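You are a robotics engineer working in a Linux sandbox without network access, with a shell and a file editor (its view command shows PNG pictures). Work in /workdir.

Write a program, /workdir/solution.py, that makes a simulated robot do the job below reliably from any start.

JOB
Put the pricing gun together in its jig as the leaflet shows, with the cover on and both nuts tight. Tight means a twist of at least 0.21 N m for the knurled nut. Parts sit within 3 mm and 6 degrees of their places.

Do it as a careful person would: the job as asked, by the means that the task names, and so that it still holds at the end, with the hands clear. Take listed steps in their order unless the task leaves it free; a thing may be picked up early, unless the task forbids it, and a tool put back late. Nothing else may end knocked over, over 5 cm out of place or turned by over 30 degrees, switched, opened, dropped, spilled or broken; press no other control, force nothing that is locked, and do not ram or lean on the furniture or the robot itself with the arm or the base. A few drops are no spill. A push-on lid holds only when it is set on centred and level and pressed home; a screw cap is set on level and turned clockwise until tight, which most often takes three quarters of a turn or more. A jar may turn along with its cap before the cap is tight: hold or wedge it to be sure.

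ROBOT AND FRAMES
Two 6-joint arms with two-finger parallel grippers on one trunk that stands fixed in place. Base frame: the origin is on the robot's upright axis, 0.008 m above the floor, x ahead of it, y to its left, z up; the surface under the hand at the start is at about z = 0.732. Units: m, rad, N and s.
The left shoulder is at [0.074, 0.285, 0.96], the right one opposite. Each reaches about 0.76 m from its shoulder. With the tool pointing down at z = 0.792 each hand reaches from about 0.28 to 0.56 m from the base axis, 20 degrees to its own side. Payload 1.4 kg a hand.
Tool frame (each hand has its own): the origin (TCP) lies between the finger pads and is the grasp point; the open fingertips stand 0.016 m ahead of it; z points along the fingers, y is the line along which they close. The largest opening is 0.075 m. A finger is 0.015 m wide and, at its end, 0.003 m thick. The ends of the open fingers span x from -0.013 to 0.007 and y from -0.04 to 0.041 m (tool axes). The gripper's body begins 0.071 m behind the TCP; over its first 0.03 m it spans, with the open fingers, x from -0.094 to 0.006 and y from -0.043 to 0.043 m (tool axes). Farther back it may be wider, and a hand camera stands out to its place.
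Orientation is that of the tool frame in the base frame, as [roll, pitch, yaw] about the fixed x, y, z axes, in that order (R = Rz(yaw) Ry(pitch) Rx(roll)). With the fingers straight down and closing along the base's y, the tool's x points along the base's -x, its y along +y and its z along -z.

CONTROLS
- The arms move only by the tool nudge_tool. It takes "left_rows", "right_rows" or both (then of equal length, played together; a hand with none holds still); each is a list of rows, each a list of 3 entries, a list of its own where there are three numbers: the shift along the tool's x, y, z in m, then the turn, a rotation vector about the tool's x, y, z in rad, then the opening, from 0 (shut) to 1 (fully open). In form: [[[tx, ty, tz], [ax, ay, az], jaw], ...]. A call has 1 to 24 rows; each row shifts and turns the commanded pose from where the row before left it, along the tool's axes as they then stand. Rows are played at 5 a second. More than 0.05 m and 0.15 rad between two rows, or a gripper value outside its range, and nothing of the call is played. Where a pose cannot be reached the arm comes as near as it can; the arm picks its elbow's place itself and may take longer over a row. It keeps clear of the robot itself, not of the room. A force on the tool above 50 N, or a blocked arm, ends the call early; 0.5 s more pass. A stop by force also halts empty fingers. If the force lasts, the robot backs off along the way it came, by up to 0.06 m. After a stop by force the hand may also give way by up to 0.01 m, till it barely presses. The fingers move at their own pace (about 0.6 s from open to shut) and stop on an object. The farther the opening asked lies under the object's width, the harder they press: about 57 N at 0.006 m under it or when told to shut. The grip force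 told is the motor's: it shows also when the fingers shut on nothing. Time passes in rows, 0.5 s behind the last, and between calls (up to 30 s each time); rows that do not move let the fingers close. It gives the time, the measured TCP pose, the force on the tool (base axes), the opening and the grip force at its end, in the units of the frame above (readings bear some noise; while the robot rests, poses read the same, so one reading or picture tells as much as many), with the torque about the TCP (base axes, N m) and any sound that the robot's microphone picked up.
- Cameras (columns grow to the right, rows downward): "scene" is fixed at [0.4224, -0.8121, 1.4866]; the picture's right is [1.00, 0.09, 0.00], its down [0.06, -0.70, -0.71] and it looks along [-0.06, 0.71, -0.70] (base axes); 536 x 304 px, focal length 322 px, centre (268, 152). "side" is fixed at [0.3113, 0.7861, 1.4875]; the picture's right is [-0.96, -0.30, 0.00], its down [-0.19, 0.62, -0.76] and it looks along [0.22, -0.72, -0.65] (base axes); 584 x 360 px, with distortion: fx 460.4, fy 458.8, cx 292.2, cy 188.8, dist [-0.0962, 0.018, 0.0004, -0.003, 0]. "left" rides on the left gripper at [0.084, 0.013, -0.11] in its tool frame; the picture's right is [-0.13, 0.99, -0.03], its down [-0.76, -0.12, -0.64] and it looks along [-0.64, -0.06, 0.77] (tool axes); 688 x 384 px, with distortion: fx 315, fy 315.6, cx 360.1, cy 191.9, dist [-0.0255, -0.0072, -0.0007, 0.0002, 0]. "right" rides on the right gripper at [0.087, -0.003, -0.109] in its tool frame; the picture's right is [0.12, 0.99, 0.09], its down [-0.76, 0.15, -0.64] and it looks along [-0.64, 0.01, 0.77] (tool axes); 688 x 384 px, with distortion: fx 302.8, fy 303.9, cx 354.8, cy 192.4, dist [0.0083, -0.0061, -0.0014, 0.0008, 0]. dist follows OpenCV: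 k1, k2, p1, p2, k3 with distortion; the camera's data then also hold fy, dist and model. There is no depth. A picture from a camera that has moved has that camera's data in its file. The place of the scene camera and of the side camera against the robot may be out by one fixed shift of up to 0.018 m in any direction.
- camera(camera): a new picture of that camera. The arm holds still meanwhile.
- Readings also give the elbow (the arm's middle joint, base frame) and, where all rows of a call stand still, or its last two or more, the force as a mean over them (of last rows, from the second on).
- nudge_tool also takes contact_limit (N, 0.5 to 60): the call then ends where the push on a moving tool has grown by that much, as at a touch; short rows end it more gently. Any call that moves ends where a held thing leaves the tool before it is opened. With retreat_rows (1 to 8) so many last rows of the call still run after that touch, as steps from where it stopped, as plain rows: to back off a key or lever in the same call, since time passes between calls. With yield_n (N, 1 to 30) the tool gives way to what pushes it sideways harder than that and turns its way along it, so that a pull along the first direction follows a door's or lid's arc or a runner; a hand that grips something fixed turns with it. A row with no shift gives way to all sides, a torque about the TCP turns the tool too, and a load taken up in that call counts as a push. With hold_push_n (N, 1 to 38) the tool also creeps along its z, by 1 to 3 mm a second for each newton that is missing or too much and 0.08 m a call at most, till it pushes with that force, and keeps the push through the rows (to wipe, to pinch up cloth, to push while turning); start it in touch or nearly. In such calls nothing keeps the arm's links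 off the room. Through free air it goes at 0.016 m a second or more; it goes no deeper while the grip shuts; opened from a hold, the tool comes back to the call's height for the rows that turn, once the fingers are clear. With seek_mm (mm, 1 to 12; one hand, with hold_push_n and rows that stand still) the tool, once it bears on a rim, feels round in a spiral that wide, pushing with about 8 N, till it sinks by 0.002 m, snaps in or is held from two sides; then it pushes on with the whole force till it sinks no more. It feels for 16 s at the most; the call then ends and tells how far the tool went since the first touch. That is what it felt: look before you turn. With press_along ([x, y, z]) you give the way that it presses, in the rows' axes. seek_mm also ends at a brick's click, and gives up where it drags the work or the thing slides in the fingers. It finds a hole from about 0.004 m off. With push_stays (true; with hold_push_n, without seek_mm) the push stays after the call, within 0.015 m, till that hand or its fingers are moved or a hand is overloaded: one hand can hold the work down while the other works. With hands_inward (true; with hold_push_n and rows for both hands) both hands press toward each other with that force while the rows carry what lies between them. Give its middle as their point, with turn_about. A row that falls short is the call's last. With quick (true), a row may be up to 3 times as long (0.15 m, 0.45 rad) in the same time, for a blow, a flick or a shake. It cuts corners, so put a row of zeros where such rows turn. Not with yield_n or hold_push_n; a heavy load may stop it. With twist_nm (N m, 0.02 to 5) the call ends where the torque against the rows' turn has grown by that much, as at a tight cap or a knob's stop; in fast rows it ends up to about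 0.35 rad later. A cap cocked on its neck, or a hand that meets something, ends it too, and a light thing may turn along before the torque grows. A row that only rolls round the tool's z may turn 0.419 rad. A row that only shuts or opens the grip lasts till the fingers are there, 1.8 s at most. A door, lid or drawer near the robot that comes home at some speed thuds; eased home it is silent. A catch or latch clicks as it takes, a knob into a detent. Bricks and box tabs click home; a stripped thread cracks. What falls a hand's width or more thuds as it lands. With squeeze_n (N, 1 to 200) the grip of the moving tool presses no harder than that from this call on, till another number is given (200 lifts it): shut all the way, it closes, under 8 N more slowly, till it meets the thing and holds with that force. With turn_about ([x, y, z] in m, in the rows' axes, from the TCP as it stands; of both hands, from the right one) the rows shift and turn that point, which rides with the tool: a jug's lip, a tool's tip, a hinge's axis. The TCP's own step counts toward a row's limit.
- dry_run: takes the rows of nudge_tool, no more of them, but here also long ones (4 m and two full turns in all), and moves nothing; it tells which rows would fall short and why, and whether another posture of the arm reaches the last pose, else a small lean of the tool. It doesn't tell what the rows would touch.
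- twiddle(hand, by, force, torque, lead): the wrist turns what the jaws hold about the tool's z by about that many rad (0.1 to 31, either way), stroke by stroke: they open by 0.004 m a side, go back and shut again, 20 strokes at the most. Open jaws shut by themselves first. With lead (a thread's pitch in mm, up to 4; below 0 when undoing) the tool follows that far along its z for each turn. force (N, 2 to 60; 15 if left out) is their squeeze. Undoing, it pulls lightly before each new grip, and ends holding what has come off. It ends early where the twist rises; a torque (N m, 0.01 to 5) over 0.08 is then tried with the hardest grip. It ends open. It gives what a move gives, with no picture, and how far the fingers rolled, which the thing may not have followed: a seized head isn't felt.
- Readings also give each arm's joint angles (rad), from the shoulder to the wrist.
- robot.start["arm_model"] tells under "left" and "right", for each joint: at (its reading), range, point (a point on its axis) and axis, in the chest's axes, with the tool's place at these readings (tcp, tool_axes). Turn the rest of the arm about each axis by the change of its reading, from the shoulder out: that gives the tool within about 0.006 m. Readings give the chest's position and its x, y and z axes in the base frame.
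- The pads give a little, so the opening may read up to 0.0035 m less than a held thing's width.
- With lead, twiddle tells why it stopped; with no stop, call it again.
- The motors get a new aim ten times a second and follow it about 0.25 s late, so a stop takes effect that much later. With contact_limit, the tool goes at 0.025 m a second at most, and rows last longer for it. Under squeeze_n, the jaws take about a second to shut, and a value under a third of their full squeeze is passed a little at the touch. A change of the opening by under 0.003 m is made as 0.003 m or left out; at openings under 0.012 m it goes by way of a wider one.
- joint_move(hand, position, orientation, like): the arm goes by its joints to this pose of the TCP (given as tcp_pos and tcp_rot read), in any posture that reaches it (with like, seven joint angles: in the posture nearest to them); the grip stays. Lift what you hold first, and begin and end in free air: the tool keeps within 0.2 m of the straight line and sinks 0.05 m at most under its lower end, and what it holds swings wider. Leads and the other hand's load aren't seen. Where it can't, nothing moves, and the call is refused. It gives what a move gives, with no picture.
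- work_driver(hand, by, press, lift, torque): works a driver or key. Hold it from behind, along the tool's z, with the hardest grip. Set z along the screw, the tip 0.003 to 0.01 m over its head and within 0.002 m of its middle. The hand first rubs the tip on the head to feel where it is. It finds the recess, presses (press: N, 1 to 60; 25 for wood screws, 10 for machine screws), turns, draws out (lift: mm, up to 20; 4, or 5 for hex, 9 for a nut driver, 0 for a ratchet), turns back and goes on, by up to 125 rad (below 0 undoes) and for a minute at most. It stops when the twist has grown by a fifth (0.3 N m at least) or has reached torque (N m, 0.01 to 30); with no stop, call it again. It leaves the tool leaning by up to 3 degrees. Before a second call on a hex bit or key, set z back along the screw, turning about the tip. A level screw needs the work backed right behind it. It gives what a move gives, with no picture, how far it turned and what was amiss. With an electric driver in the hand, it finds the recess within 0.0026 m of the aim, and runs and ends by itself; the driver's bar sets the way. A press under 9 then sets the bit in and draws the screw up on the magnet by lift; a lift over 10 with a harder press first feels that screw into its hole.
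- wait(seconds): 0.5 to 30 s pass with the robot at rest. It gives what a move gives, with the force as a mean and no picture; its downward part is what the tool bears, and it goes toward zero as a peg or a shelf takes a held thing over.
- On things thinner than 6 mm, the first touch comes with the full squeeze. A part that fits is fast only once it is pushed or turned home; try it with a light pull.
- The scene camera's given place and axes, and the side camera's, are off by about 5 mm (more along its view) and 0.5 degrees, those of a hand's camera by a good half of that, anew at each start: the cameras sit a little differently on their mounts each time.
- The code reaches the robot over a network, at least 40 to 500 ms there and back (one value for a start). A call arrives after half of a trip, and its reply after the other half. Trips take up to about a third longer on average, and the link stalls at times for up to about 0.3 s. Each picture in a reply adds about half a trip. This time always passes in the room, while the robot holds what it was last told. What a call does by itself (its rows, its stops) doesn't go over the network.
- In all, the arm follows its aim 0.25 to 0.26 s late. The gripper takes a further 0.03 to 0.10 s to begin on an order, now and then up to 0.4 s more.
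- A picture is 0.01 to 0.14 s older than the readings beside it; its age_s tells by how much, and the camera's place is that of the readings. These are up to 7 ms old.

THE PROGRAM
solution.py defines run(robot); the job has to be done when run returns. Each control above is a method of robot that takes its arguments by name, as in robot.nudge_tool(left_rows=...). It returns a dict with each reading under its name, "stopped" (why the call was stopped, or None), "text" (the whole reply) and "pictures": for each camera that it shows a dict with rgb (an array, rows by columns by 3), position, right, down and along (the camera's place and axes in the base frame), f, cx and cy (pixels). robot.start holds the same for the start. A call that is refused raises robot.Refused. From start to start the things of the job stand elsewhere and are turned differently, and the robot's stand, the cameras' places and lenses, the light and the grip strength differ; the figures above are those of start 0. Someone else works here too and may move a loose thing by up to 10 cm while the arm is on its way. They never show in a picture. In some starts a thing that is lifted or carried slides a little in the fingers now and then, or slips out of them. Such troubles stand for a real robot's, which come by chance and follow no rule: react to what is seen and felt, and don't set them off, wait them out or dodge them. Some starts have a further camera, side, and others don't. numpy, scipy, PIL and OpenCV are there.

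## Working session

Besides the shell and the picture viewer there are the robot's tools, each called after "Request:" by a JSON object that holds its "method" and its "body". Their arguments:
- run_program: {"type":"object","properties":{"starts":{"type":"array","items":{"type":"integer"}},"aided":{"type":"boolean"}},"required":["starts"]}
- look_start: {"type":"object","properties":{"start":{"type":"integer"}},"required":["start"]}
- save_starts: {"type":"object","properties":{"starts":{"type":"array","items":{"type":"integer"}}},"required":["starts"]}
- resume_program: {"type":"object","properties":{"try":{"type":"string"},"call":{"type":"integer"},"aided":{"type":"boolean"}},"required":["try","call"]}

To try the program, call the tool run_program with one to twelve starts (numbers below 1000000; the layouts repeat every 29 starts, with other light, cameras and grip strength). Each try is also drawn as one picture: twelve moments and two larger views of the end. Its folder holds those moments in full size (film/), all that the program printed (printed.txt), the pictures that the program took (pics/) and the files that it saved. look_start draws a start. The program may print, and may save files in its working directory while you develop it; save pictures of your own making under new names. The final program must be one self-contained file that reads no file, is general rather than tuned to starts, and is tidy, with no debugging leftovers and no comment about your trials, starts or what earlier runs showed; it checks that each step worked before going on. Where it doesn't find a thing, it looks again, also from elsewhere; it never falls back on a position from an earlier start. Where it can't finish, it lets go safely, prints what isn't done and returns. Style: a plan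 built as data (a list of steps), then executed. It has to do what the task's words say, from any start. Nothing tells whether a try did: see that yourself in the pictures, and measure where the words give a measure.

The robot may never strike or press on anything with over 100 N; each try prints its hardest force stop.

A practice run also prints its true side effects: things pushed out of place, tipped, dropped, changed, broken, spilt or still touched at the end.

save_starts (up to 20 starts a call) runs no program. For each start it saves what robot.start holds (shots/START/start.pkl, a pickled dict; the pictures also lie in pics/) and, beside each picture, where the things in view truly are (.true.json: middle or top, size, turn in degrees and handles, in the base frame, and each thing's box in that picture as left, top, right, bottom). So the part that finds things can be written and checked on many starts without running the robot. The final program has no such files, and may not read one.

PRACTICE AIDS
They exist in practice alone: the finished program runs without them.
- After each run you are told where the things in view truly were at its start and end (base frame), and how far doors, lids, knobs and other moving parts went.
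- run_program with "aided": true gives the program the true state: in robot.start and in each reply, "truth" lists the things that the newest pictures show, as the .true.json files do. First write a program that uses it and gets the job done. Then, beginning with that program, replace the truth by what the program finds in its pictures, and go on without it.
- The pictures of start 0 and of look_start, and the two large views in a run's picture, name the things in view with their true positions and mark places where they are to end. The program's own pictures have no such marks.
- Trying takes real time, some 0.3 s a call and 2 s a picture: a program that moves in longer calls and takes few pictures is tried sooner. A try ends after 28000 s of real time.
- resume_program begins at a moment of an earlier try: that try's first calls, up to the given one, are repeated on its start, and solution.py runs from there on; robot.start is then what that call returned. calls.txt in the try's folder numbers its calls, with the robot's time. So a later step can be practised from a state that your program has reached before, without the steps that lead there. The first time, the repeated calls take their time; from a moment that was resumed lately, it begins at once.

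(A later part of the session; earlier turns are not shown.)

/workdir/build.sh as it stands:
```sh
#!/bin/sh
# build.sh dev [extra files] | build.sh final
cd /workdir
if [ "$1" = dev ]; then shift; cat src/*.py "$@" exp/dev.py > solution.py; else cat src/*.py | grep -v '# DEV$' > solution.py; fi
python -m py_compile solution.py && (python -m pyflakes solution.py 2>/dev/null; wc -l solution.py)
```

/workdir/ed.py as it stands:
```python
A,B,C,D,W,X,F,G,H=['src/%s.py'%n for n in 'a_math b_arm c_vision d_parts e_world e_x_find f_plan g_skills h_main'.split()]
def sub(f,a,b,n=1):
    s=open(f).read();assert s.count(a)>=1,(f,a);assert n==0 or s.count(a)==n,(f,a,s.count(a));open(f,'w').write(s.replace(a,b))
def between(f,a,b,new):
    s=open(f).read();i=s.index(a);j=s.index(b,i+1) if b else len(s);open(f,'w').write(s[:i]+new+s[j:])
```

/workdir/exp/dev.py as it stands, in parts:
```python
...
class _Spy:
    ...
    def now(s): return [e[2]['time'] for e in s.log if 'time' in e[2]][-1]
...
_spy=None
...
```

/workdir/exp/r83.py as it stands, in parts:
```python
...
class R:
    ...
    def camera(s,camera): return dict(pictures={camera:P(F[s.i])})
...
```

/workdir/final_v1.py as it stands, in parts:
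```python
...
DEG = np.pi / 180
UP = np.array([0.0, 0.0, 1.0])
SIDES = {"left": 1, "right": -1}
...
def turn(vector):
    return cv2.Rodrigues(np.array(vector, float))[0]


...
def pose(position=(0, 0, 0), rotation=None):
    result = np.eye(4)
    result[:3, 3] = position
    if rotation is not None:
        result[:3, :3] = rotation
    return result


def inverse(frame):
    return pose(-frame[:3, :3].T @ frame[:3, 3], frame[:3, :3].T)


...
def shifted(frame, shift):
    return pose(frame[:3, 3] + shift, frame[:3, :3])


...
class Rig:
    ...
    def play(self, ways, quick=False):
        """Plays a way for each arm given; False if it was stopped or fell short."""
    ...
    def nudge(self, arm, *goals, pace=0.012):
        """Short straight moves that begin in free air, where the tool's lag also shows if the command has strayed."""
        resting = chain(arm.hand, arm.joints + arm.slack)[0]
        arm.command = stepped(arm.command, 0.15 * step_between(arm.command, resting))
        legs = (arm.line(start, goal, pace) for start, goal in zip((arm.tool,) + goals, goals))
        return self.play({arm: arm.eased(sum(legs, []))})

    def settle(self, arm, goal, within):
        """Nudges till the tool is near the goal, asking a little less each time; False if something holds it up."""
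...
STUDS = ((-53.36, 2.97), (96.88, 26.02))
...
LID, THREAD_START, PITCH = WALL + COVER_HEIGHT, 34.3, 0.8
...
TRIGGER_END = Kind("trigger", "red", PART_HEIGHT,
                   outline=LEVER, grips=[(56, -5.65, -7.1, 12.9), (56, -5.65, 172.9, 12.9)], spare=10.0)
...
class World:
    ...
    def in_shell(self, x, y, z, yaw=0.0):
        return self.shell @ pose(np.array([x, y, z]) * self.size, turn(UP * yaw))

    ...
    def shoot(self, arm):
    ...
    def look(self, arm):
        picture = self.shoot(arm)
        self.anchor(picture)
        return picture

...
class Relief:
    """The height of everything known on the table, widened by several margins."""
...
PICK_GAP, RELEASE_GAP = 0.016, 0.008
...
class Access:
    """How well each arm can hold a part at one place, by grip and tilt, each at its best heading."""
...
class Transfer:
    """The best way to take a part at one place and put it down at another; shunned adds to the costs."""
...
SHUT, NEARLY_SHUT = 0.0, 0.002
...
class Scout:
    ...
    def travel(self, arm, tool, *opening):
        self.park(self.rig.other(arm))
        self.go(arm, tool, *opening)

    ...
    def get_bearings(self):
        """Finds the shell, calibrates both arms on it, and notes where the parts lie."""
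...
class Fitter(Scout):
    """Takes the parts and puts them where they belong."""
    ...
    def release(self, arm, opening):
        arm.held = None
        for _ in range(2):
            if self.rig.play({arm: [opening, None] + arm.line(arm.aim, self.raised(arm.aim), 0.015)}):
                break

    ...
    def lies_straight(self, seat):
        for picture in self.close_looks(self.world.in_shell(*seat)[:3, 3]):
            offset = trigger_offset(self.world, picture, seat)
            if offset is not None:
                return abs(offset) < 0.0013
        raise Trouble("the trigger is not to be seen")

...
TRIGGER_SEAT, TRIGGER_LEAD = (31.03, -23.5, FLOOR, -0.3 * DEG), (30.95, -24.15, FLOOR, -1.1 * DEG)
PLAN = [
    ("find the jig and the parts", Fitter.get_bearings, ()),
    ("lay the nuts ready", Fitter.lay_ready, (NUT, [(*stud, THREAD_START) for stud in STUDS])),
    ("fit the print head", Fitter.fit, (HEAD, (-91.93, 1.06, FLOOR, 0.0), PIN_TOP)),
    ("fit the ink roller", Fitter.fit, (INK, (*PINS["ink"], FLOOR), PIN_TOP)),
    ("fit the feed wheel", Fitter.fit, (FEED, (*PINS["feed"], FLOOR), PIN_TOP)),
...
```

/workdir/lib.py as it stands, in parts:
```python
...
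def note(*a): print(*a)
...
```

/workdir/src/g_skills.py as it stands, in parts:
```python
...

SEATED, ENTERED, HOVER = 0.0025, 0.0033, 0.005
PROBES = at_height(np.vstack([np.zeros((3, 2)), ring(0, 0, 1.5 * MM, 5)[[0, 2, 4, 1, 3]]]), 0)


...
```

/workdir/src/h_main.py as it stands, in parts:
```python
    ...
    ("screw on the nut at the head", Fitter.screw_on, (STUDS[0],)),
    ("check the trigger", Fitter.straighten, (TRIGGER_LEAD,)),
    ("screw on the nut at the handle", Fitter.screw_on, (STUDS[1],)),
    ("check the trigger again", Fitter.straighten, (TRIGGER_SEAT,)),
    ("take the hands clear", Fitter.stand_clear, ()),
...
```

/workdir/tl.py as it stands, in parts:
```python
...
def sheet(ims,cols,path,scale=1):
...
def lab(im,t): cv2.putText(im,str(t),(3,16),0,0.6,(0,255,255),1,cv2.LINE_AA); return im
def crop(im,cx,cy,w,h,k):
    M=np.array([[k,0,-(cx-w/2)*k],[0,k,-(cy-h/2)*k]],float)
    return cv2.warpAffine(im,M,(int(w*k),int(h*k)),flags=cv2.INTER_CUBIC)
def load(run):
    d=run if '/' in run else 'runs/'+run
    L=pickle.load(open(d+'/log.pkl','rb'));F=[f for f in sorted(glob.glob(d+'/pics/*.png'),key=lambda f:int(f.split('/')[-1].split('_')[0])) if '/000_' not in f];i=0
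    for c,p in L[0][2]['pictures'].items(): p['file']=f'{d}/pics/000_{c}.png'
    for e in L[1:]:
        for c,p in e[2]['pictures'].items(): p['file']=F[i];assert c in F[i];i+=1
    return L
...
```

View /workdir/v/a.png

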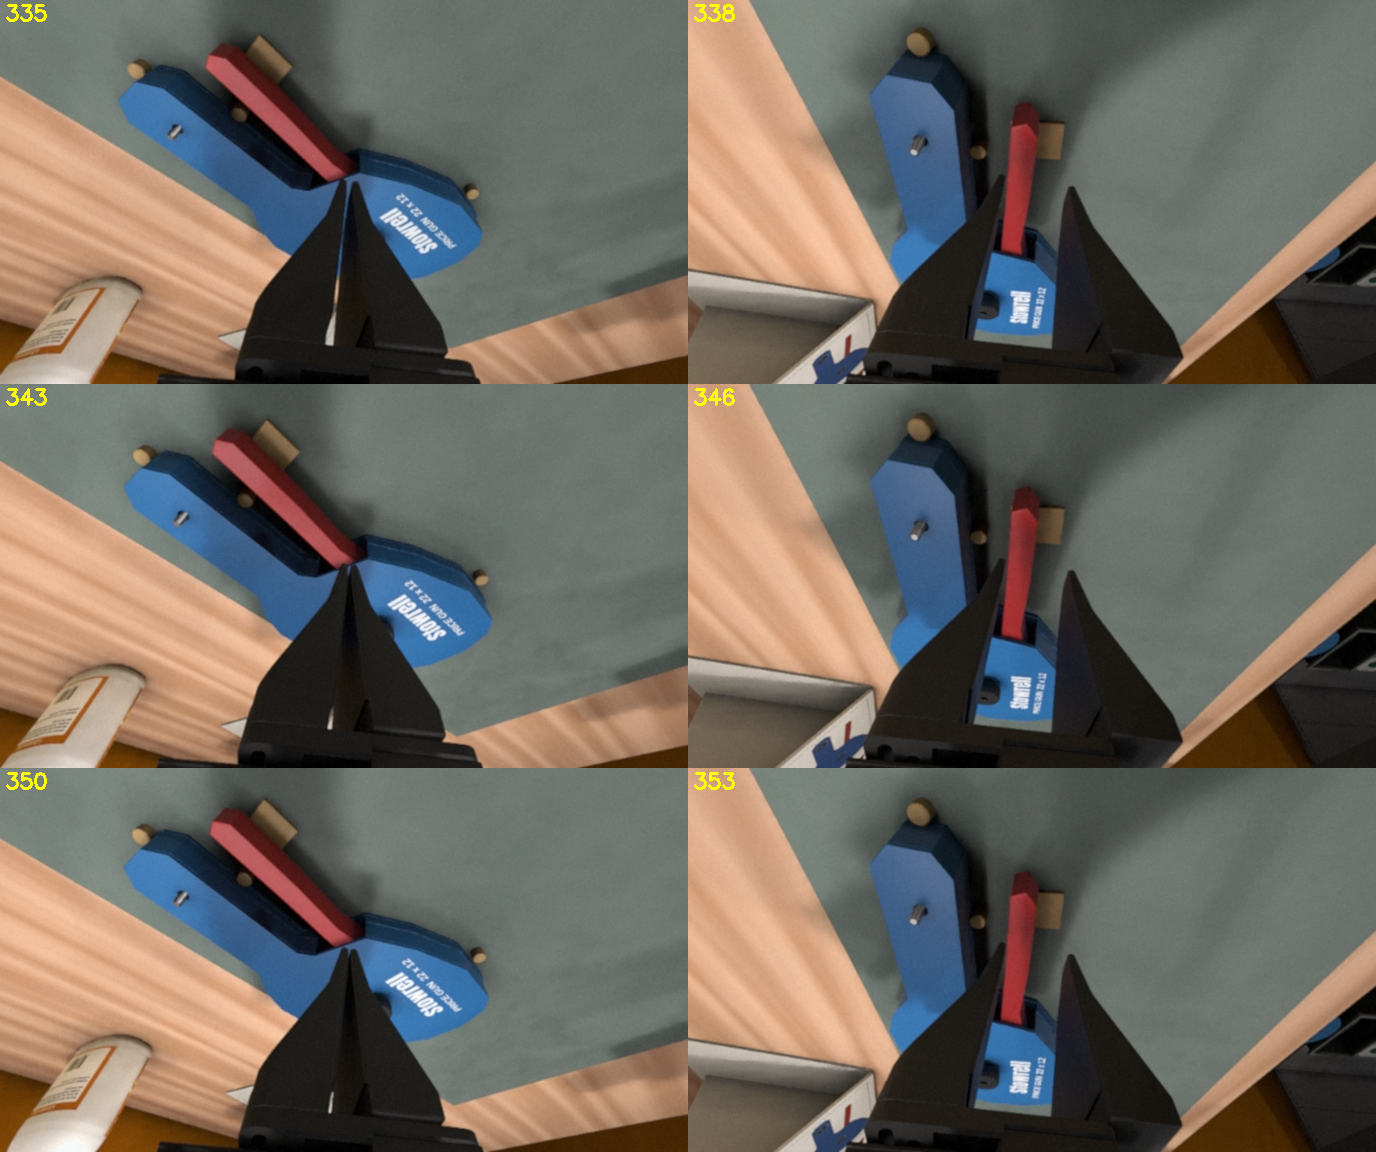

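View /workdir/v/b.png

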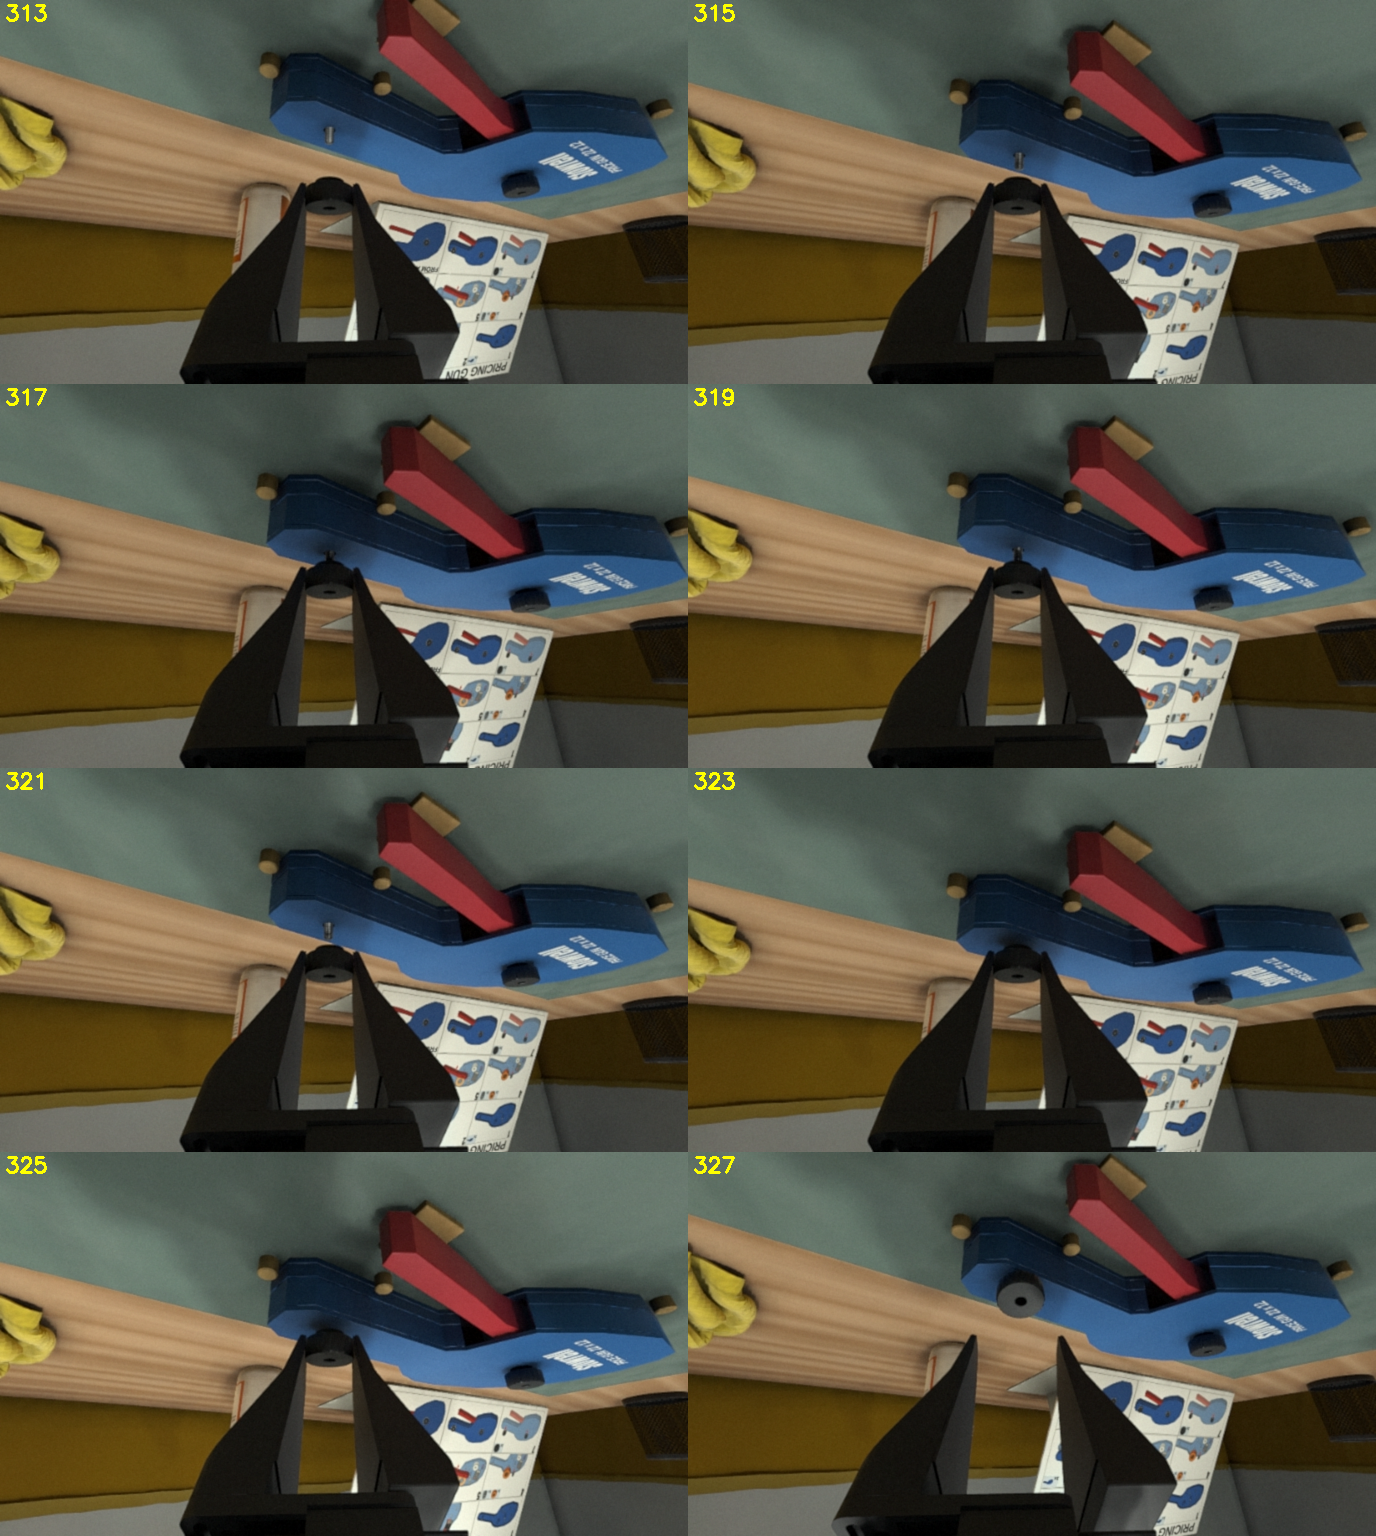

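```bash
cd /workdir && cat exp/dev.py; cat tl.py | head -120; cat exp/trig.py; cat exp/fin.py; cat sm.sh; ls exp; sed -n 270,301p runs/029_start1052/calls.txt | tr '\n' ';'
```

```text
import pickle as _pk, time as _tm
class _Spy:
    def __init__(s,r): s._r=r;s.start=r.start;s.Refused=r.Refused;s.log=[('start',{},s._strip(r.start))]
    def _strip(s,o): return dict(o,pictures={c:{k:v for k,v in p.items() if k!='rgb'} for c,p in o.get('pictures',{}).items()})
    def now(s): return [e[2]['time'] for e in s.log if 'time' in e[2]][-1]
    def __getattr__(s,n):
        def call(**k):
            t=_tm.time();o=getattr(s._r,n)(**k);s.log.append((n,k,dict(s._strip(o),real=_tm.time()-t)))
            extra=[l for l in o['text'].split('\n') if n!='camera' and not l.startswith(('time','left_','right_','chest','left joints','right joints'))]
            if extra: note('  !!',extra)
            return o
        return call
_spy=None
def checkpoint(w):
    W=w.world;A=w.rig.arms
    S=dict(arms=[{k:v for k,v in a.__dict__.items() if k not in('held','transfer')} for a in A],size=W.size,shell=W.shell,doubt=W.doubt,clutter=W.clutter.astype(np.float16),
      sight=[(A.index(a),j,f.__dict__,s) for a,j,f,s in W.sightings],things=[{k:v for k,v in t.__dict__.items() if k!='kind'} for t in W.things])
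    import zlib;open('state%d.pkl'%(len(_spy.log)-1),'wb').write(zlib.compress(_pk.dumps(S)))
def restore(robot,S):
    import zlib;S=_pk.loads(zlib.decompress(S))
    def make(c,d): o=c.__new__(c);o.__dict__.update(d);return o
    rig=make(Rig,dict(robot=robot,arms=[make(Arm,dict(d,held=None,transfer=None)) for d in S['arms']]))
    W=make(World,dict(rig=rig,size=S['size'],shell=S['shell'],doubt=S['doubt'],clutter=S['clutter'].astype(np.float32),board_colours={},misses=0))
    W.things=[make(Thing,dict(Thing(k).__dict__,**d)) for k,d in zip((COVER,TRIGGER,ROLL,HEAD,FEED,INK,GUIDE,NUT,NUT),S['things'])]
    W.sightings=[(rig.arms[a],j,make(Fit,f),s) for a,j,f,s in S['sight']]
    return make(Fitter,dict(rig=rig,world=W,sways=cycle((0.0,0.35,-0.35))))
def note(*a):
    with np.printoptions(precision=2,suppress=True,linewidth=200): print(len(_spy.log)-1 if _spy else '',*[round(float(x),2) if isinstance(x,(float,np.floating)) else x for x in a],file=open('dbg.txt','a'))
_run=run
def run(robot):
    global _spy
    _spy=_Spy(robot);t=_tm.time()
    try: _run(_spy)
    finally: _pk.dump(_spy.log,open('log.pkl','wb'));note('real s',_tm.time()-t,'cpu',_tm.process_time())
import json,glob,pickle,numpy as np,cv2
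def truth(s):
    out={}
    for f in glob.glob(f'shots/{s}/pics/*.true.json'):
        for t in json.load(open(f))['things']:
            out[(t['name'],tuple(t.get('centre',t.get('top',[]))))]=t
    return list(out.values())
def start(s): return pickle.load(open(f'shots/{s}/start.pkl','rb'))
def sheet(ims,cols,path,scale=1):
    h=max(i.shape[0] for i in ims);w=max(i.shape[1] for i in ims)
    rows=(len(ims)+cols-1)//cols
    S=np.zeros((rows*h,cols*w,3),np.uint8)
    for k,i in enumerate(ims):
        if i.ndim==2: i=cv2.cvtColor(i,cv2.COLOR_GRAY2BGR)
        S[k//cols*h:k//cols*h+i.shape[0],k%cols*w:k%cols*w+i.shape[1]]=i
    if scale!=1:S=cv2.resize(S,None,fx=scale,fy=scale,interpolation=cv2.INTER_CUBIC if scale>1 else cv2.INTER_AREA)
    cv2.imwrite(path,S)
def pics(run):
    L=pickle.load(open(glob.glob(f'runs/{run:03d}_*/log.pkl')[0],'rb'));out=[];last=None
    for k,e in enumerate(L):
        o=e[2]
        if 'left_tcp_pos' in o: last=o
        if e[0]=='camera':
            c=e[1]['camera'];out.append(dict(o['pictures'][c],cam=c,k=k,read=last,truth=o.get('truth')))
    return out
def bgr(p): return np.ascontiguousarray(p['rgb'][...,::-1])
def lab(im,t): cv2.putText(im,str(t),(3,16),0,0.6,(0,255,255),1,cv2.LINE_AA); return im
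def crop(im,cx,cy,w,h,k):
    M=np.array([[k,0,-(cx-w/2)*k],[0,k,-(cy-h/2)*k]],float)
    return cv2.warpAffine(im,M,(int(w*k),int(h*k)),flags=cv2.INTER_CUBIC)
def load(run):
    d=run if '/' in run else 'runs/'+run
    L=pickle.load(open(d+'/log.pkl','rb'));F=[f for f in sorted(glob.glob(d+'/pics/*.png'),key=lambda f:int(f.split('/')[-1].split('_')[0])) if '/000_' not in f];i=0
    for c,p in L[0][2]['pictures'].items(): p['file']=f'{d}/pics/000_{c}.png'
    for e in L[1:]:
        for c,p in e[2]['pictures'].items(): p['file']=F[i];assert c in F[i];i+=1
    return L
def withrgb(o): return dict(o,pictures={c:dict(p,rgb=cv2.imread(p['file'])[...,::-1].copy()) for c,p in o['pictures'].items()})
class Done(Exception): pass
class Replay:
    class Refused(Exception): pass
    def __init__(s,run,until=10**9): s.L=load(run);s.k=0;s.start=withrgb(s.L[0][2]);s.until=until
    def __getattr__(s,n):
        def call(**k):
            s.k+=1
            if s.k>=len(s.L) or s.k>s.until or s.L[s.k][0]!=n: raise Done(s.k)
            return withrgb(s.L[s.k][2])
        return call
def film(run,ks,cols=3,scale=0.75,path='v/a.png'):
    L=load(run);sheet([lab(cv2.imread(p['file']),k) for k in ks if k<len(L) for p in L[k][2]['pictures'].values()],cols,path,scale)
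def zoom(run,ks,cols=4,c=(350,215),w=150,h=130,k=2.4,path='v/a.png',gamma=1):
    L=load(run);sheet([lab(crop((255*(cv2.imread(p['file'])/255)**gamma).astype(np.uint8),*c,w,h,k),i) for i in ks for p in L[i][2]['pictures'].values()],cols,path)
import sys,glob,re;sys.path.insert(0,'/workdir')
from lib import *
fr=lambda t:pose([*t['centre'][:2],t['foot_top_z'][0]],turn(UP*t['yaw']*DEG));R=[]
for d in sum((sorted(glob.glob(f'runs/{r}_*')) for r in sys.argv[1:]),[]):
    L=load(d);txt=open(d+'/dbg.txt').read();ks=[int(re.search(r'(\d+) STEP '+s,txt)[1]) for s in('put the cover','screw on the nut at the head','screw on the nut at the handle','take the hands')]
    sh=tr=None;row=[]
    for k,(n,a,o) in enumerate(L):
        for t in o.get('truth') or []:
            if t['name'].endswith('shell'): sh=t
            if t['name'].startswith('trigger'): tr=t
        if k in ks:
            rel=inverse(fr(sh))@fr(tr);row+=[rel[1,3]*1e3+23.38*sh['size'][0]/.2551,yaw_of(rel)/DEG]
    R.append(row);print(d[5:],np.round(row,1),re.findall(r'plan trigger (\w+ \S+)',txt)[-1])
print(np.mean(R,0),np.std(R,0))
"""fin.py RUN: last true pose of each part in the shell's frame against its seat (mm, deg); shell against board; board against start"""
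import sys,glob;sys.path.insert(0,'/workdir')
from lib import *
seats={}
for _,sk,a in PLAN:
    if sk is Fitter.fit: seats[a[0]]=[a[1]]
seats[TRIGGER]=[(31.03,-23.38,FLOOR,-0.2*DEG)]
seats[NUT]=[(*s,LID) for s in STUDS]
fr=lambda t:pose([*t['centre'][:2],t['foot_top_z'][0]],turn(UP*t['yaw']*DEG))
for d in sum((sorted(glob.glob(f'runs/{r}_*')) for r in sys.argv[1:]),[]):
    L=load(d);last={};sh=bd=None;names=set()
    for n,a,o in L:
        T=o.get('truth') or [];names|={t['name'] for t in T}
        for t in T:
            if t['name'].endswith('shell'): sh0=t if sh is None else sh0;sh=t
            if t['name'].endswith('board'): bd0=t if bd is None else bd0;bd=t
        for t in T:
            if t['name'] in KINDS and sh:
                k=KINDS[t['name']];s=sh['size'][0]/255.1;rel=inverse(fr(sh))@fr(t)
                for i,seat in enumerate(seats[k]):
                    e=(rel[:3,3]-np.array(seat[:3])*s)*1e3
                    if np.hypot(*e[:2])<20: last[k.name,i]=(e,0 if k.round else wrap(yaw_of(rel)-seat[3])/DEG,t['tilt'])
    if not last: print(d[5:],"nothing fitted");continue
    w=max(last,key=lambda k:np.linalg.norm(last[k][0]));tr=last.get(('trigger',0),[np.zeros(3),0])
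    j=step_between(inverse(fr(bd0))@fr(sh0),inverse(fr(bd))@fr(sh));b=step_between(fr(bd0),fr(bd))
    print(d[5:],len(last),'worst',w[0],'%.1f'%np.linalg.norm(last[w][0]),'yaw %.0f tilt %d'%(max(abs(v[1]) for v in last.values()),max(v[2] for v in last.values())),'| trigger',tr[0].round(1),round(tr[1]),'| shell %.1f %.0f | board %.1f %.0f'%(np.linalg.norm(j[:3])*1e3,j[5]/DEG,np.linalg.norm(b[:3])*1e3,b[5]/DEG))
#!/bin/sh
# sm.sh RUN: short digest
for d in runs/$1_*; do echo "== $d $(grep -c TRY $d/dbg.txt) tries"; grep -E "TROUBLE|SLID|CAUGHT|TIGHT|real s|strokes|!!" $d/dbg.txt | sed -E 's/TIGHT \[.*(( +[-0-9.]+){3}) *\]/TIGHT\1/; s/ +/ /g' | cut -c1-110 | tr '\n' '|'; echo; done
ba.py
ba_fing.py
ba_nut.py
ba_parts.py
ba_shell.py
ba_shell2.py
base.py
bd.py
body.py
clut.py
col.py
cv.py
det.py
dev.py
ev.py
fin.py
fric.py
fs.py
g_old.py
hd.py
hd2.py
jl.py
jl2.py
jl3.py
kfit.py
kin.py
kin0.py
moves.py
orth.py
ortho.py
p1.py
p2.py
phys_base.py
pl.py
r83.py
rel.py
rp.py
s1.py
s2.py
s3.py
s4.py
s5.py
sg.py
sh.py
st.py
stiff.py
stiff2.py
strip.py
sv.py
t1.py
t2.py
t3.py
t4.py
t5.py
t6.py
tq.pkl
tq.py
tq2.py
track.py
trig.py
270 359.8 s camera;271 363.7 s nudge_tool;272 366.3 s nudge_tool;273 370.3 s nudge_tool;274 372.7 s nudge_tool;275 376.5 s nudge_tool;276 379.4 s nudge_tool;277 383.2 s nudge_tool;278 385.8 s nudge_tool;279 385.8 s camera;280 386.0 s camera;281 389.9 s nudge_tool;282 392.7 s nudge_tool;283 396.6 s nudge_tool;284 399.2 s nudge_tool;285 403.0 s nudge_tool;286 405.6 s nudge_tool;287 406.3 s nudge_tool;288 407.3 s nudge_tool;289 408.2 s nudge_tool;290 409.0 s nudge_tool;291 409.8 s nudge_tool;292 410.7 s nudge_tool;293 411.6 s nudge_tool;294 413.1 s nudge_tool;295 413.2 s camera;296 416.5 s nudge_tool;297 420.5 s nudge_tool;298 420.5 s camera;299 423.4 s nudge_tool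;300 424.5 s nudge_tool;301 424.6 s camera;
```

```bash
cd /workdir && cat > exp/u1.py <<'E'


def trig(robot, label, arm):
    T = {t['name']: t for t in robot.camera(camera='scene')['truth']}
    fr = lambda t: pose([*t['centre'][:2], t['foot_top_z'][0]], turn(UP * t['yaw'] * DEG))
    sh, tr, cv = T['pricing gun shell'], T['trigger lever'], T['pricing gun cover']
    note(label, _spy.now(), (inverse(fr(sh)) @ fr(tr))[:3, 3] * 1e3, tr['yaw'], tr['foot_top_z'], cv['foot_top_z'], sh['centre'], arm.force, arm.opening * 1e3, (arm.tool - arm.aim)[:3, 3] * 1e3)


def run(robot):
    z = [[[0, 0, 0], [0, 0, 0], 1]] * 3
    o = robot.nudge_tool(left_rows=z, right_rows=z)
    robot.start = dict(o, pictures={h: robot.camera(camera=h)['pictures'][h] for h in SIDES})
    self = Fitter(robot)
    world = self.world
    for _, sk, a in PLAN:
        if sk is Fitter.fit:
            next(t for t in world.things if t.kind is a[0]).seat = a[1]
    world.things[-1].seat = (*STUDS[0], LID)
    self.get_bearings()
    thing, seat = world.things[1], TRIGGER_LEAD
    for mode in range(3):
        self.lies_straight(seat)
        access = Access(world, Relief(world, but=thing), TRIGGER_END, world.in_shell(*seat))
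        transfer = Transfer(world, TRIGGER_END, access, access)
        arm, grip = transfer.arm, inverse(access.frame) @ transfer.take
        note(world.size, transfer.width * 1e3, np.arcsin(-transfer.take[2, 0]) / DEG)
        self.travel(arm, transfer.take, transfer.width + PICK_GAP)
        self.rig.nudge(arm, shifted(transfer.take, UP * 0.03))
        goal = world.look(arm).to_arm @ world.in_shell(*seat) @ grip
        ok = self.rig.settle(arm, goal, 0.001)
        note('settled', ok, (arm.tool - goal)[:3, 3] * 1e3)
        world.shoot(arm)
        trig(robot, 'down', arm)
        self.rig.play({arm: [transfer.width]})
        world.shoot(arm)
        trig(robot, 'pinched', arm)
        if mode:
            self.rig.play({arm: [SHUT]})
            trig(robot, 'shut', arm)
        if mode == 2:
            self.rig.settle(arm, goal, 0.0005)
            trig(robot, 'settled', arm)
        self.rig.play({arm: [transfer.width + PICK_GAP]})
        trig(robot, 'open', arm)
        self.release(arm, transfer.width + PICK_GAP)
        trig(robot, 'up', arm)
        for s in (2, 5):
            robot.wait(seconds=s)
            trig(robot, 'waited', arm)
E
./build.sh dev exp/u1.py
```

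```text
2075 solution.py
```

Request:
{"method": "resume_program", "body": {"try": "029_start1052", "call": 294, "aided": true}}

```text
start 1052: the program ran to its end; ended at 517 s after 94 calls; force stops 0; side effects: none; picture: runs/030_start1052/film.png
truly, at the start (base frame, m): price label roll middle [0.428, -0.183, 0.769], turned -11.0 degrees; guide roller middle [0.463, -0.279, 0.769], turned 106.0 degrees; feed wheel middle [0.526, -0.312, 0.769], turned -15.0 degrees; ink roller middle [0.616, -0.26, 0.76], turned 106.0 degrees; print head middle [0.607, 0.185, 0.769], turned 168.0 degrees; trigger lever middle [0.506, 0.27, 0.769], turned 57.0 degrees; pricing gun cover middle [0.356, 0.175, 0.768], turned -100.0 degrees; knurled nut middle [0.589, -0.168, 0.765], turned 63.0 degrees; knurled nut middle [0.589, -0.3, 0.765], turned 56.0 degrees; pricing gun parts board middle [0.443, 0.017, 0.758], turned -92.0 degrees; pricing gun shell middle [0.507, 0.013, 0.778], turned -92.0 degrees
truly, at the end (base frame, m): price label roll middle [0.543, 0.032, 0.773], turned 10.0 degrees; guide roller middle [0.544, 0.082, 0.773], turned 157.0 degrees; feed wheel middle [0.47, 0.083, 0.773], turned 25.0 degrees; print head middle [0.511, 0.109, 0.773], turned -91.0 degrees; trigger lever middle [0.485, -0.018, 0.773], turned -88.0 degrees; pricing gun cover middle [0.507, 0.014, 0.78], turned -92.0 degrees; knurled nut middle [0.511, 0.069, 0.796], turned -42.0 degrees; knurled nut middle [0.589, -0.3, 0.765], turned 56.0 degrees; pricing gun parts board middle [0.443, 0.017, 0.758], turned -92.0 degrees; pricing gun shell middle [0.507, 0.014, 0.778], turned -92.0 degrees; yellow t-shirt middle [0.743, -0.335, 0.787], its own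 corners (two of the hem, then the upper outer ends) [[0.66, -0.323, 0.751], [0.751, -0.308, 0.751], [0.756, -0.437, 0.75], [0.688, -0.259, 0.751]], the middle of its top edge [0.829, -0.407, 0.756], 17% lying open; spray bottle middle [0.85, -0.05, 0.884], turned 163.0 degrees
```

```bash
cd /workdir && cat runs/030_start1052/dbg.txt | cut -c1-220; cat runs/030_start1052/printed.txt
```

```text
31 find nut [0.91, 0.0] (array([ 598.4 , -291.91,  758.33]), 0, 0)
33   offset 0.98 118.0 [ 0.63  4.48 -0.24  0.11 -0.01  5.5 ] True
33 0.0 13.53 10.0
37 settled False [-0.45 -5.5  12.55]
39 down 459.6 [ 33.11 -20.3    4.  ] -88.0 [0.762, 0.786] [0.77, 0.789] [0.507, 0.013, 0.778] [-3.9 -1.1  6.4] 28.8 [ 1.25 -5.43 16.06]
42 pinched 460.8 [ 32.21 -22.34   4.  ] -90.0 [0.762, 0.786] [0.77, 0.789] [0.507, 0.014, 0.778] [ 0.1 -0.3  4.4] 14.1 [ 3.78 -5.6  16.26]
44 open 462.1 [ 32.71 -19.87   4.  ] -87.0 [0.762, 0.786] [0.77, 0.789] [0.507, 0.014, 0.778] [1.  1.1 5.5] 29.7 [ 3.59 -5.03 16.41]
46 up 463.9 [ 32.71 -19.87   4.  ] -88.0 [0.762, 0.784] [0.77, 0.789] [0.507, 0.014, 0.778] [-2.5 -1.1 -0.7] 29.9 [ 0.91 -7.93 -4.99]
48 waited 466.6 [ 32.71 -19.87   4.  ] -88.0 [0.762, 0.784] [0.77, 0.789] [0.507, 0.014, 0.778] [-2.5 -1.1 -0.7] 29.9 [ 0.91 -7.93 -4.99]
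50 waited 472.3 [ 32.71 -19.87   4.  ] -88.0 [0.762, 0.784] [0.77, 0.789] [0.507, 0.014, 0.778] [-2.5 -1.1 -0.7] 29.9 [ 0.91 -7.93 -4.99]
52   offset 1.0 121.0 [ 0.27  4.28 -0.27  0.07 -0.03  5.51] True
52 0.0 13.52 10.0
56 settled False [-2.36 -3.7  13.06]
58 down 480.2 [ 32.71 -19.87   4.  ] -88.0 [0.762, 0.786] [0.77, 0.789] [0.507, 0.014, 0.778] [-0.3  0.1  5.1] 29.7 [-1.01 -3.85 16.55]
61 pinched 481.4 [ 32.75 -20.87   4.  ] -89.0 [0.762, 0.786] [0.77, 0.789] [0.507, 0.014, 0.778] [-2.5 -0.3  4.2] 13.9 [ 3.07 -4.01 16.64]
63 shut 482.6 [ 31.75 -20.9    4.  ] -89.0 [0.762, 0.785] [0.77, 0.789] [0.507, 0.014, 0.778] [-1.4 -0.7  3.5] 0.0 [ 3.78 -3.64 17.29]
65 open 483.7 [ 32.68 -18.87   4.  ] -87.0 [0.762, 0.785] [0.77, 0.789] [0.507, 0.014, 0.778] [-1.7 -0.8  2.3] 29.9 [ 1.98 -3.76 16.94]
67 up 485.6 [ 32.71 -19.87   4.  ] -88.0 [0.762, 0.784] [0.77, 0.789] [0.507, 0.014, 0.778] [ 8.4  3.  -1.8] 29.9 [-0.69 -3.97 -6.23]
69 waited 488.3 [ 32.71 -19.87   4.  ] -88.0 [0.762, 0.784] [0.77, 0.789] [0.507, 0.014, 0.778] [ 8.4  3.  -1.8] 29.9 [-0.69 -3.97 -6.23]
71 waited 494.0 [ 32.71 -19.87   4.  ] -88.0 [0.762, 0.784] [0.77, 0.789] [0.507, 0.014, 0.778] [ 8.4  3.  -1.8] 29.9 [-0.69 -3.97 -6.23]
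73   offset 1.0 120.0 [ 0.29  4.22 -0.26  0.07 -0.03  5.42] True
73 0.0 13.53 10.0
78 settled False [-2.31 -2.75 13.19]
80 down 502.1 [ 32.71 -19.87   4.  ] -88.0 [0.762, 0.786] [0.77, 0.789] [0.507, 0.014, 0.778] [-0.1  0.4  6.1] 29.9 [-0.98 -2.99 16.78]
83 pinched 503.7 [ 31.78 -21.9    4.  ] -89.0 [0.762, 0.784] [0.77, 0.789] [0.507, 0.014, 0.778] [-0.1 -0.2  5.1] 13.9 [ 2.82 -2.9  16.98]
85 shut 504.9 [ 31.75 -20.9    4.  ] -89.0 [0.762, 0.784] [0.77, 0.789] [0.507, 0.014, 0.778] [-0.9 -1.   3.8] 0.0 [ 3.97 -1.93 17.24]
86 settled 504.9 [ 31.75 -20.9    4.  ] -89.0 [0.762, 0.784] [0.77, 0.789] [0.507, 0.014, 0.778] [-0.9 -1.   3.8] 0.0 [ 3.97 -1.93 17.24]
88 open 506.1 [ 32.68 -18.87   4.  ] -86.0 [0.762, 0.785] [0.77, 0.789] [0.507, 0.014, 0.778] [0.1 0.9 7. ] 29.7 [-0.53 -1.8  17.24]
90 up 508.0 [ 32.75 -20.87   4.  ] -88.0 [0.762, 0.784] [0.77, 0.789] [0.507, 0.014, 0.778] [-0.3 -0.1 -0.4] 29.9 [-1.65 -1.7  -3.61]
92 waited 510.7 [ 32.75 -20.87   4.  ] -88.0 [0.762, 0.784] [0.77, 0.789] [0.507, 0.014, 0.778] [-0.3 -0.1 -0.4] 29.9 [-1.65 -1.7  -3.61]
94 waited 516.4 [ 32.75 -20.87   4.  ] -88.0 [0.762, 0.784] [0.77, 0.789] [0.507, 0.014, 0.778] [-0.3 -0.1 -0.4] 29.9 [-1.65 -1.7  -3.61]
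94 real s 133.61 cpu 5.67
```

```bash
cd /workdir && export OMP_NUM_THREADS=1 && python -c "
from tl import *
L=load('030_start1052')
ims=[]
for k in (38,41,57,60):
    p=L[k][2]['pictures']['right'];ims.append(lab(crop(cv2.imread(p['file']),330,200,340,260,2),k))
for k in (39,42):
    p=L[k][2]['pictures']['scene'];ims.append(lab(crop(cv2.imread(p['file']),290,170,113,86,6),k))
sheet(ims,2,'v/a.png',0.8)"
```

```text
(no output)
```

View /workdir/v/a.png

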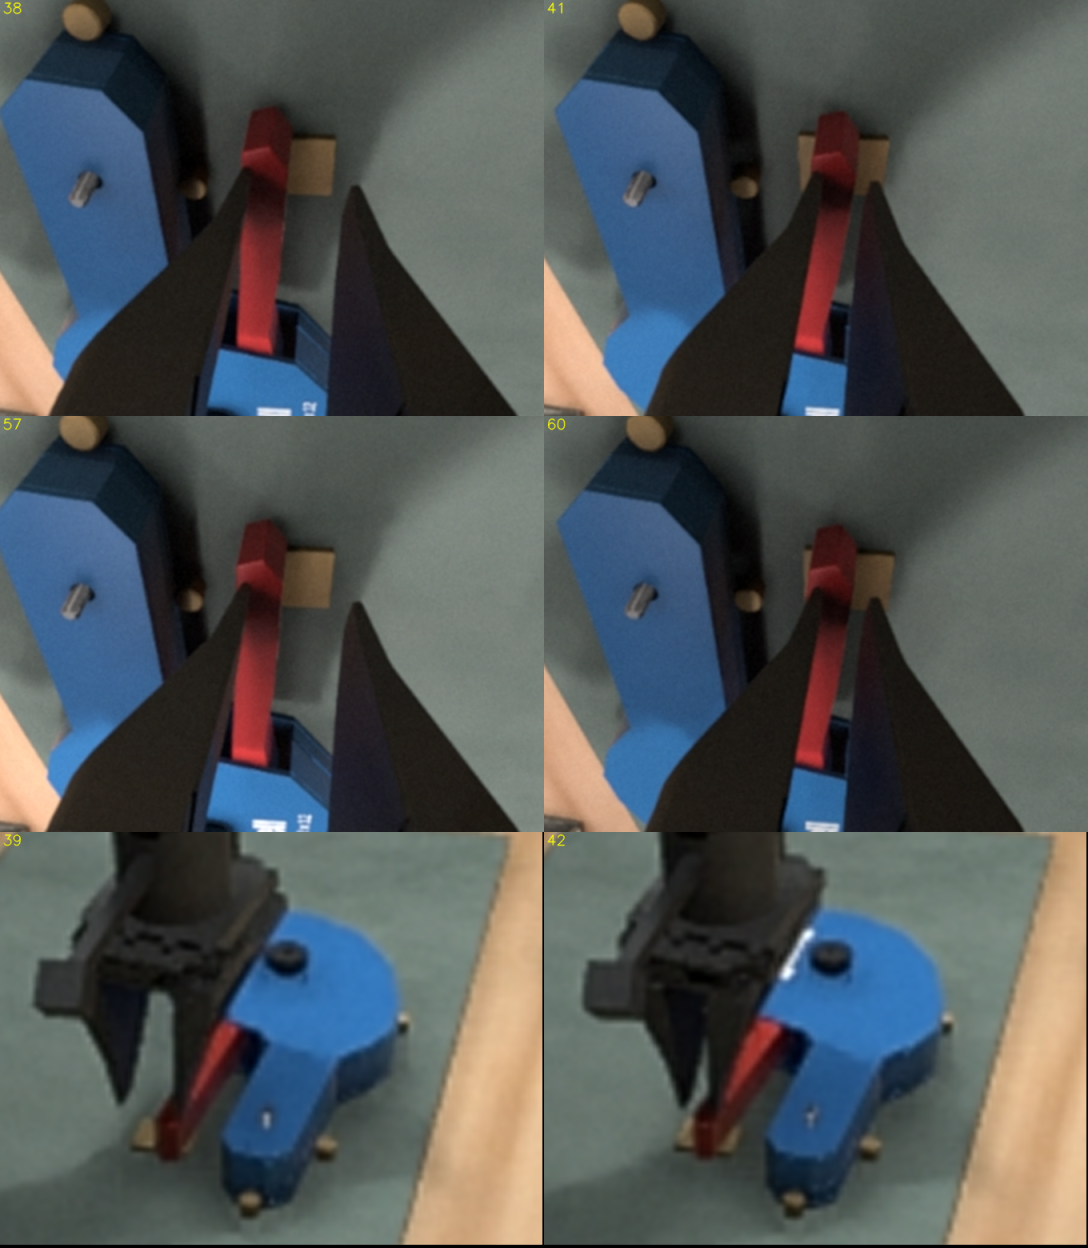

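```bash
cd /workdir && export OMP_NUM_THREADS=1 && for d in runs/028_*; do echo $d; grep -E "STEP (check|screw)|offset|plan end" $d/dbg.txt | cut -c1-90 | sed 's/STEP //' | tr '\n' '|'; echo; done; echo; grep -h "plan nut" runs/02[5-8]_*/dbg.txt | grep False | awk '{print $4,$5}' | sort | uniq -c
```

```text
runs/028_start1033
164 screw on the nut at the head 283.6|237 check the trigger 439.8|240   offset 1.0 123.0 [-0.39  1.67 -0.48  0.07 -0.01  2.57] True|240 plan end right 10.0 0.62|248   offset 0.98 122.0 [-0.54 -0.65 -0.53  0.07  0.01 -0.36] True|248 screw on the nut at the handle 467.4|319 check the trigger again 617.5|321   offset 0.99 121.0 [-1.13 -1.08 -0.65  0.08 -0.01 -0.67] True|
runs/028_start1041
337 screw on the nut at the head 413.1|421 check the trigger 553.8|423   offset 1.0 119.0 [-0.01  0.91 -0.53  0.05  0.04  1.35] True|423 screw on the nut at the handle 557.1|512 check the trigger again 706.5|515   offset 1.0 120.0 [-0.1   0.38 -0.38  0.05  0.05  0.39] True|
runs/028_start1042
218 screw on the nut at the head 291.4|305 check the trigger 433.8|307   offset 1.0 123.0 [ 0.3   1.02 -0.27  0.08 -0.02  1.68] True|307 screw on the nut at the handle 436.8|394 check the trigger again 581.0|397   offset 1.0 124.0 [ 0.2   0.24 -0.47  0.08 -0.01  0.94] True|
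runs/028_start1044
179 screw on the nut at the head 284.6|267 check the trigger 457.4|269   offset 0.98 121.0 [ 0.89  0.55 -0.23 -0.04  0.03  1.26] True|269 screw on the nut at the handle 460.2|342 check the trigger again 605.6|344   offset 0.98 124.0 [ 0.71 -0.45 -0.52 -0.02  0.03  0.57] True|
runs/028_start1045
161 screw on the nut at the head 226.5|223 check the trigger 348.7|226   offset 0.95 114.0 [-0.52  0.83 -0.34 -0.05  0.05  0.61] True|226 screw on the nut at the handle 357.5|286 check the trigger again 474.2|288   offset 0.93 114.0 [-0.55  0.45 -0.27 -0.05  0.04 -0.09] True|
runs/028_start1046
246 screw on the nut at the head 336.3|317 check the trigger 463.4|319   offset 1.0 124.0 [ 0.23  0.49 -0.04  0.03 -0.02  0.71] True|319 screw on the nut at the handle 465.8|416 check the trigger again 617.7|418   offset 1.0 124.0 [ 0.3   0.77 -0.04  0.02 -0.03  1.14] True|
runs/028_start1047
201 screw on the nut at the head 297.8|257 check the trigger 421.1|260   offset 1.0 114.0 [ 0.64  1.17 -0.49  0.05  0.05  1.81] True|260 screw on the nut at the handle 428.6|316 check the trigger again 551.5|318   offset 1.0 114.0 [ 0.18  0.41 -0.74  0.07  0.05  1.41] True|
runs/028_start1048
206 screw on the nut at the head 297.4|278 check the trigger 435.4|280   offset 0.99 103.0 [-0.38  1.39 -0.73  0.1   0.06  2.07] True|280 plan end right 10.0 0.73|292   offset 1.0 106.0 [-0.61 -0.19 -0.93  0.11  0.07  0.38] True|292 screw on the nut at the handle 462.8|392 check the trigger again 631.5|395   offset 1.0 108.0 [-0.66 -0.63 -0.88  0.1   0.08 -0.31] True|
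runs/028_start1049
183 screw on the nut at the head 274.3|235 check the trigger 384.0|237   offset 1.0 121.0 [ 0.13 -0.41 -0.32 -0.   -0.01  0.25] True|237 screw on the nut at the handle 388.5|294 check the trigger again 516.6|296   offset 1.0 119.0 [ 0.21 -0.1  -0.32 -0.   -0.01  0.72] True|
runs/028_start1050
195 screw on the nut at the head 257.3|271 check the trigger 389.1|274   offset 1.0 123.0 [ 0.31  0.64 -0.34  0.05  0.01  1.23] True|274 screw on the nut at the handle 396.5|329 check the trigger again 497.2|331   offset 0.99 123.0 [ 0.27  0.15 -0.43  0.1   0.02  0.57] True|

     13 left 10.0
      1 left 15.0
      2 left 19.89
      2 left 19.96
      4 left 20.0
      2 left 20.03
      2 left 24.96
     29 left 5.0
      2 left 9.9
      1 right -9.99
      2 right 10.02
      2 right 10.04
      1 right 14.86
      1 right 14.87
      2 right 14.9
      5 right 14.91
      3 right 14.92
      2 right 14.93
      2 right 14.94
      2 right 14.99
      4 right 15.0
      4 right 15.02
      2 right 15.08
      2 right 15.1
      2 right 15.11
      4 right 19.89
      2 right 19.91
      4 right 19.93
      4 right 19.95
      3 right 19.96
      3 right 19.97
      2 right 19.98
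      2 right 20.01
      1 right 20.02
      2 right 20.04
      1 right 20.06
      4 right 24.93
      2 right 34.91
      2 right 34.95
      1 right 4.85
      1 right 4.86
      1 right 4.89
      4 right 4.91
      2 right 4.93
      8 right 4.94
      3 right 4.96
      1 right 4.97
      5 right 5.0
      3 right 5.01
      1 right 5.02
      1 right 5.05
      2 right 5.06
      2 right 5.08
      2 right 5.14
      2 right 9.89
      4 right 9.92
      2 right 9.93
      4 right 9.95
      2 right 9.96
      1 right 9.97
      2 right 9.98
```

```bash
cd /workdir && python - <<'E'
from ed import *
sub(G,'''            self.travel(arm, transfer.take, transfer.width + PICK_GAP)
            self.rig.nudge(arm, shifted(transfer.take, UP * 0.03))''','''            self.travel(arm, transfer.take, transfer.width + PICK_GAP + 2 * TRIGGER_SWING)
            self.rig.nudge(arm, shifted(transfer.take, UP * 0.03))''')
sub(G,'SEATED, ENTERED, HOVER = 0.0025, 0.0033, 0.005\n','SEATED, ENTERED, HOVER = 0.0025, 0.0033, 0.005\nTRIGGER_SWING = 0.01\n')
sub(H,'''    ("check the trigger", Fitter.straighten, (TRIGGER_LEAD,)),
''','')
sub(H,'"check the trigger again"','"set the trigger straight"')
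E
./build.sh dev
```

```text
2025 solution.py
```

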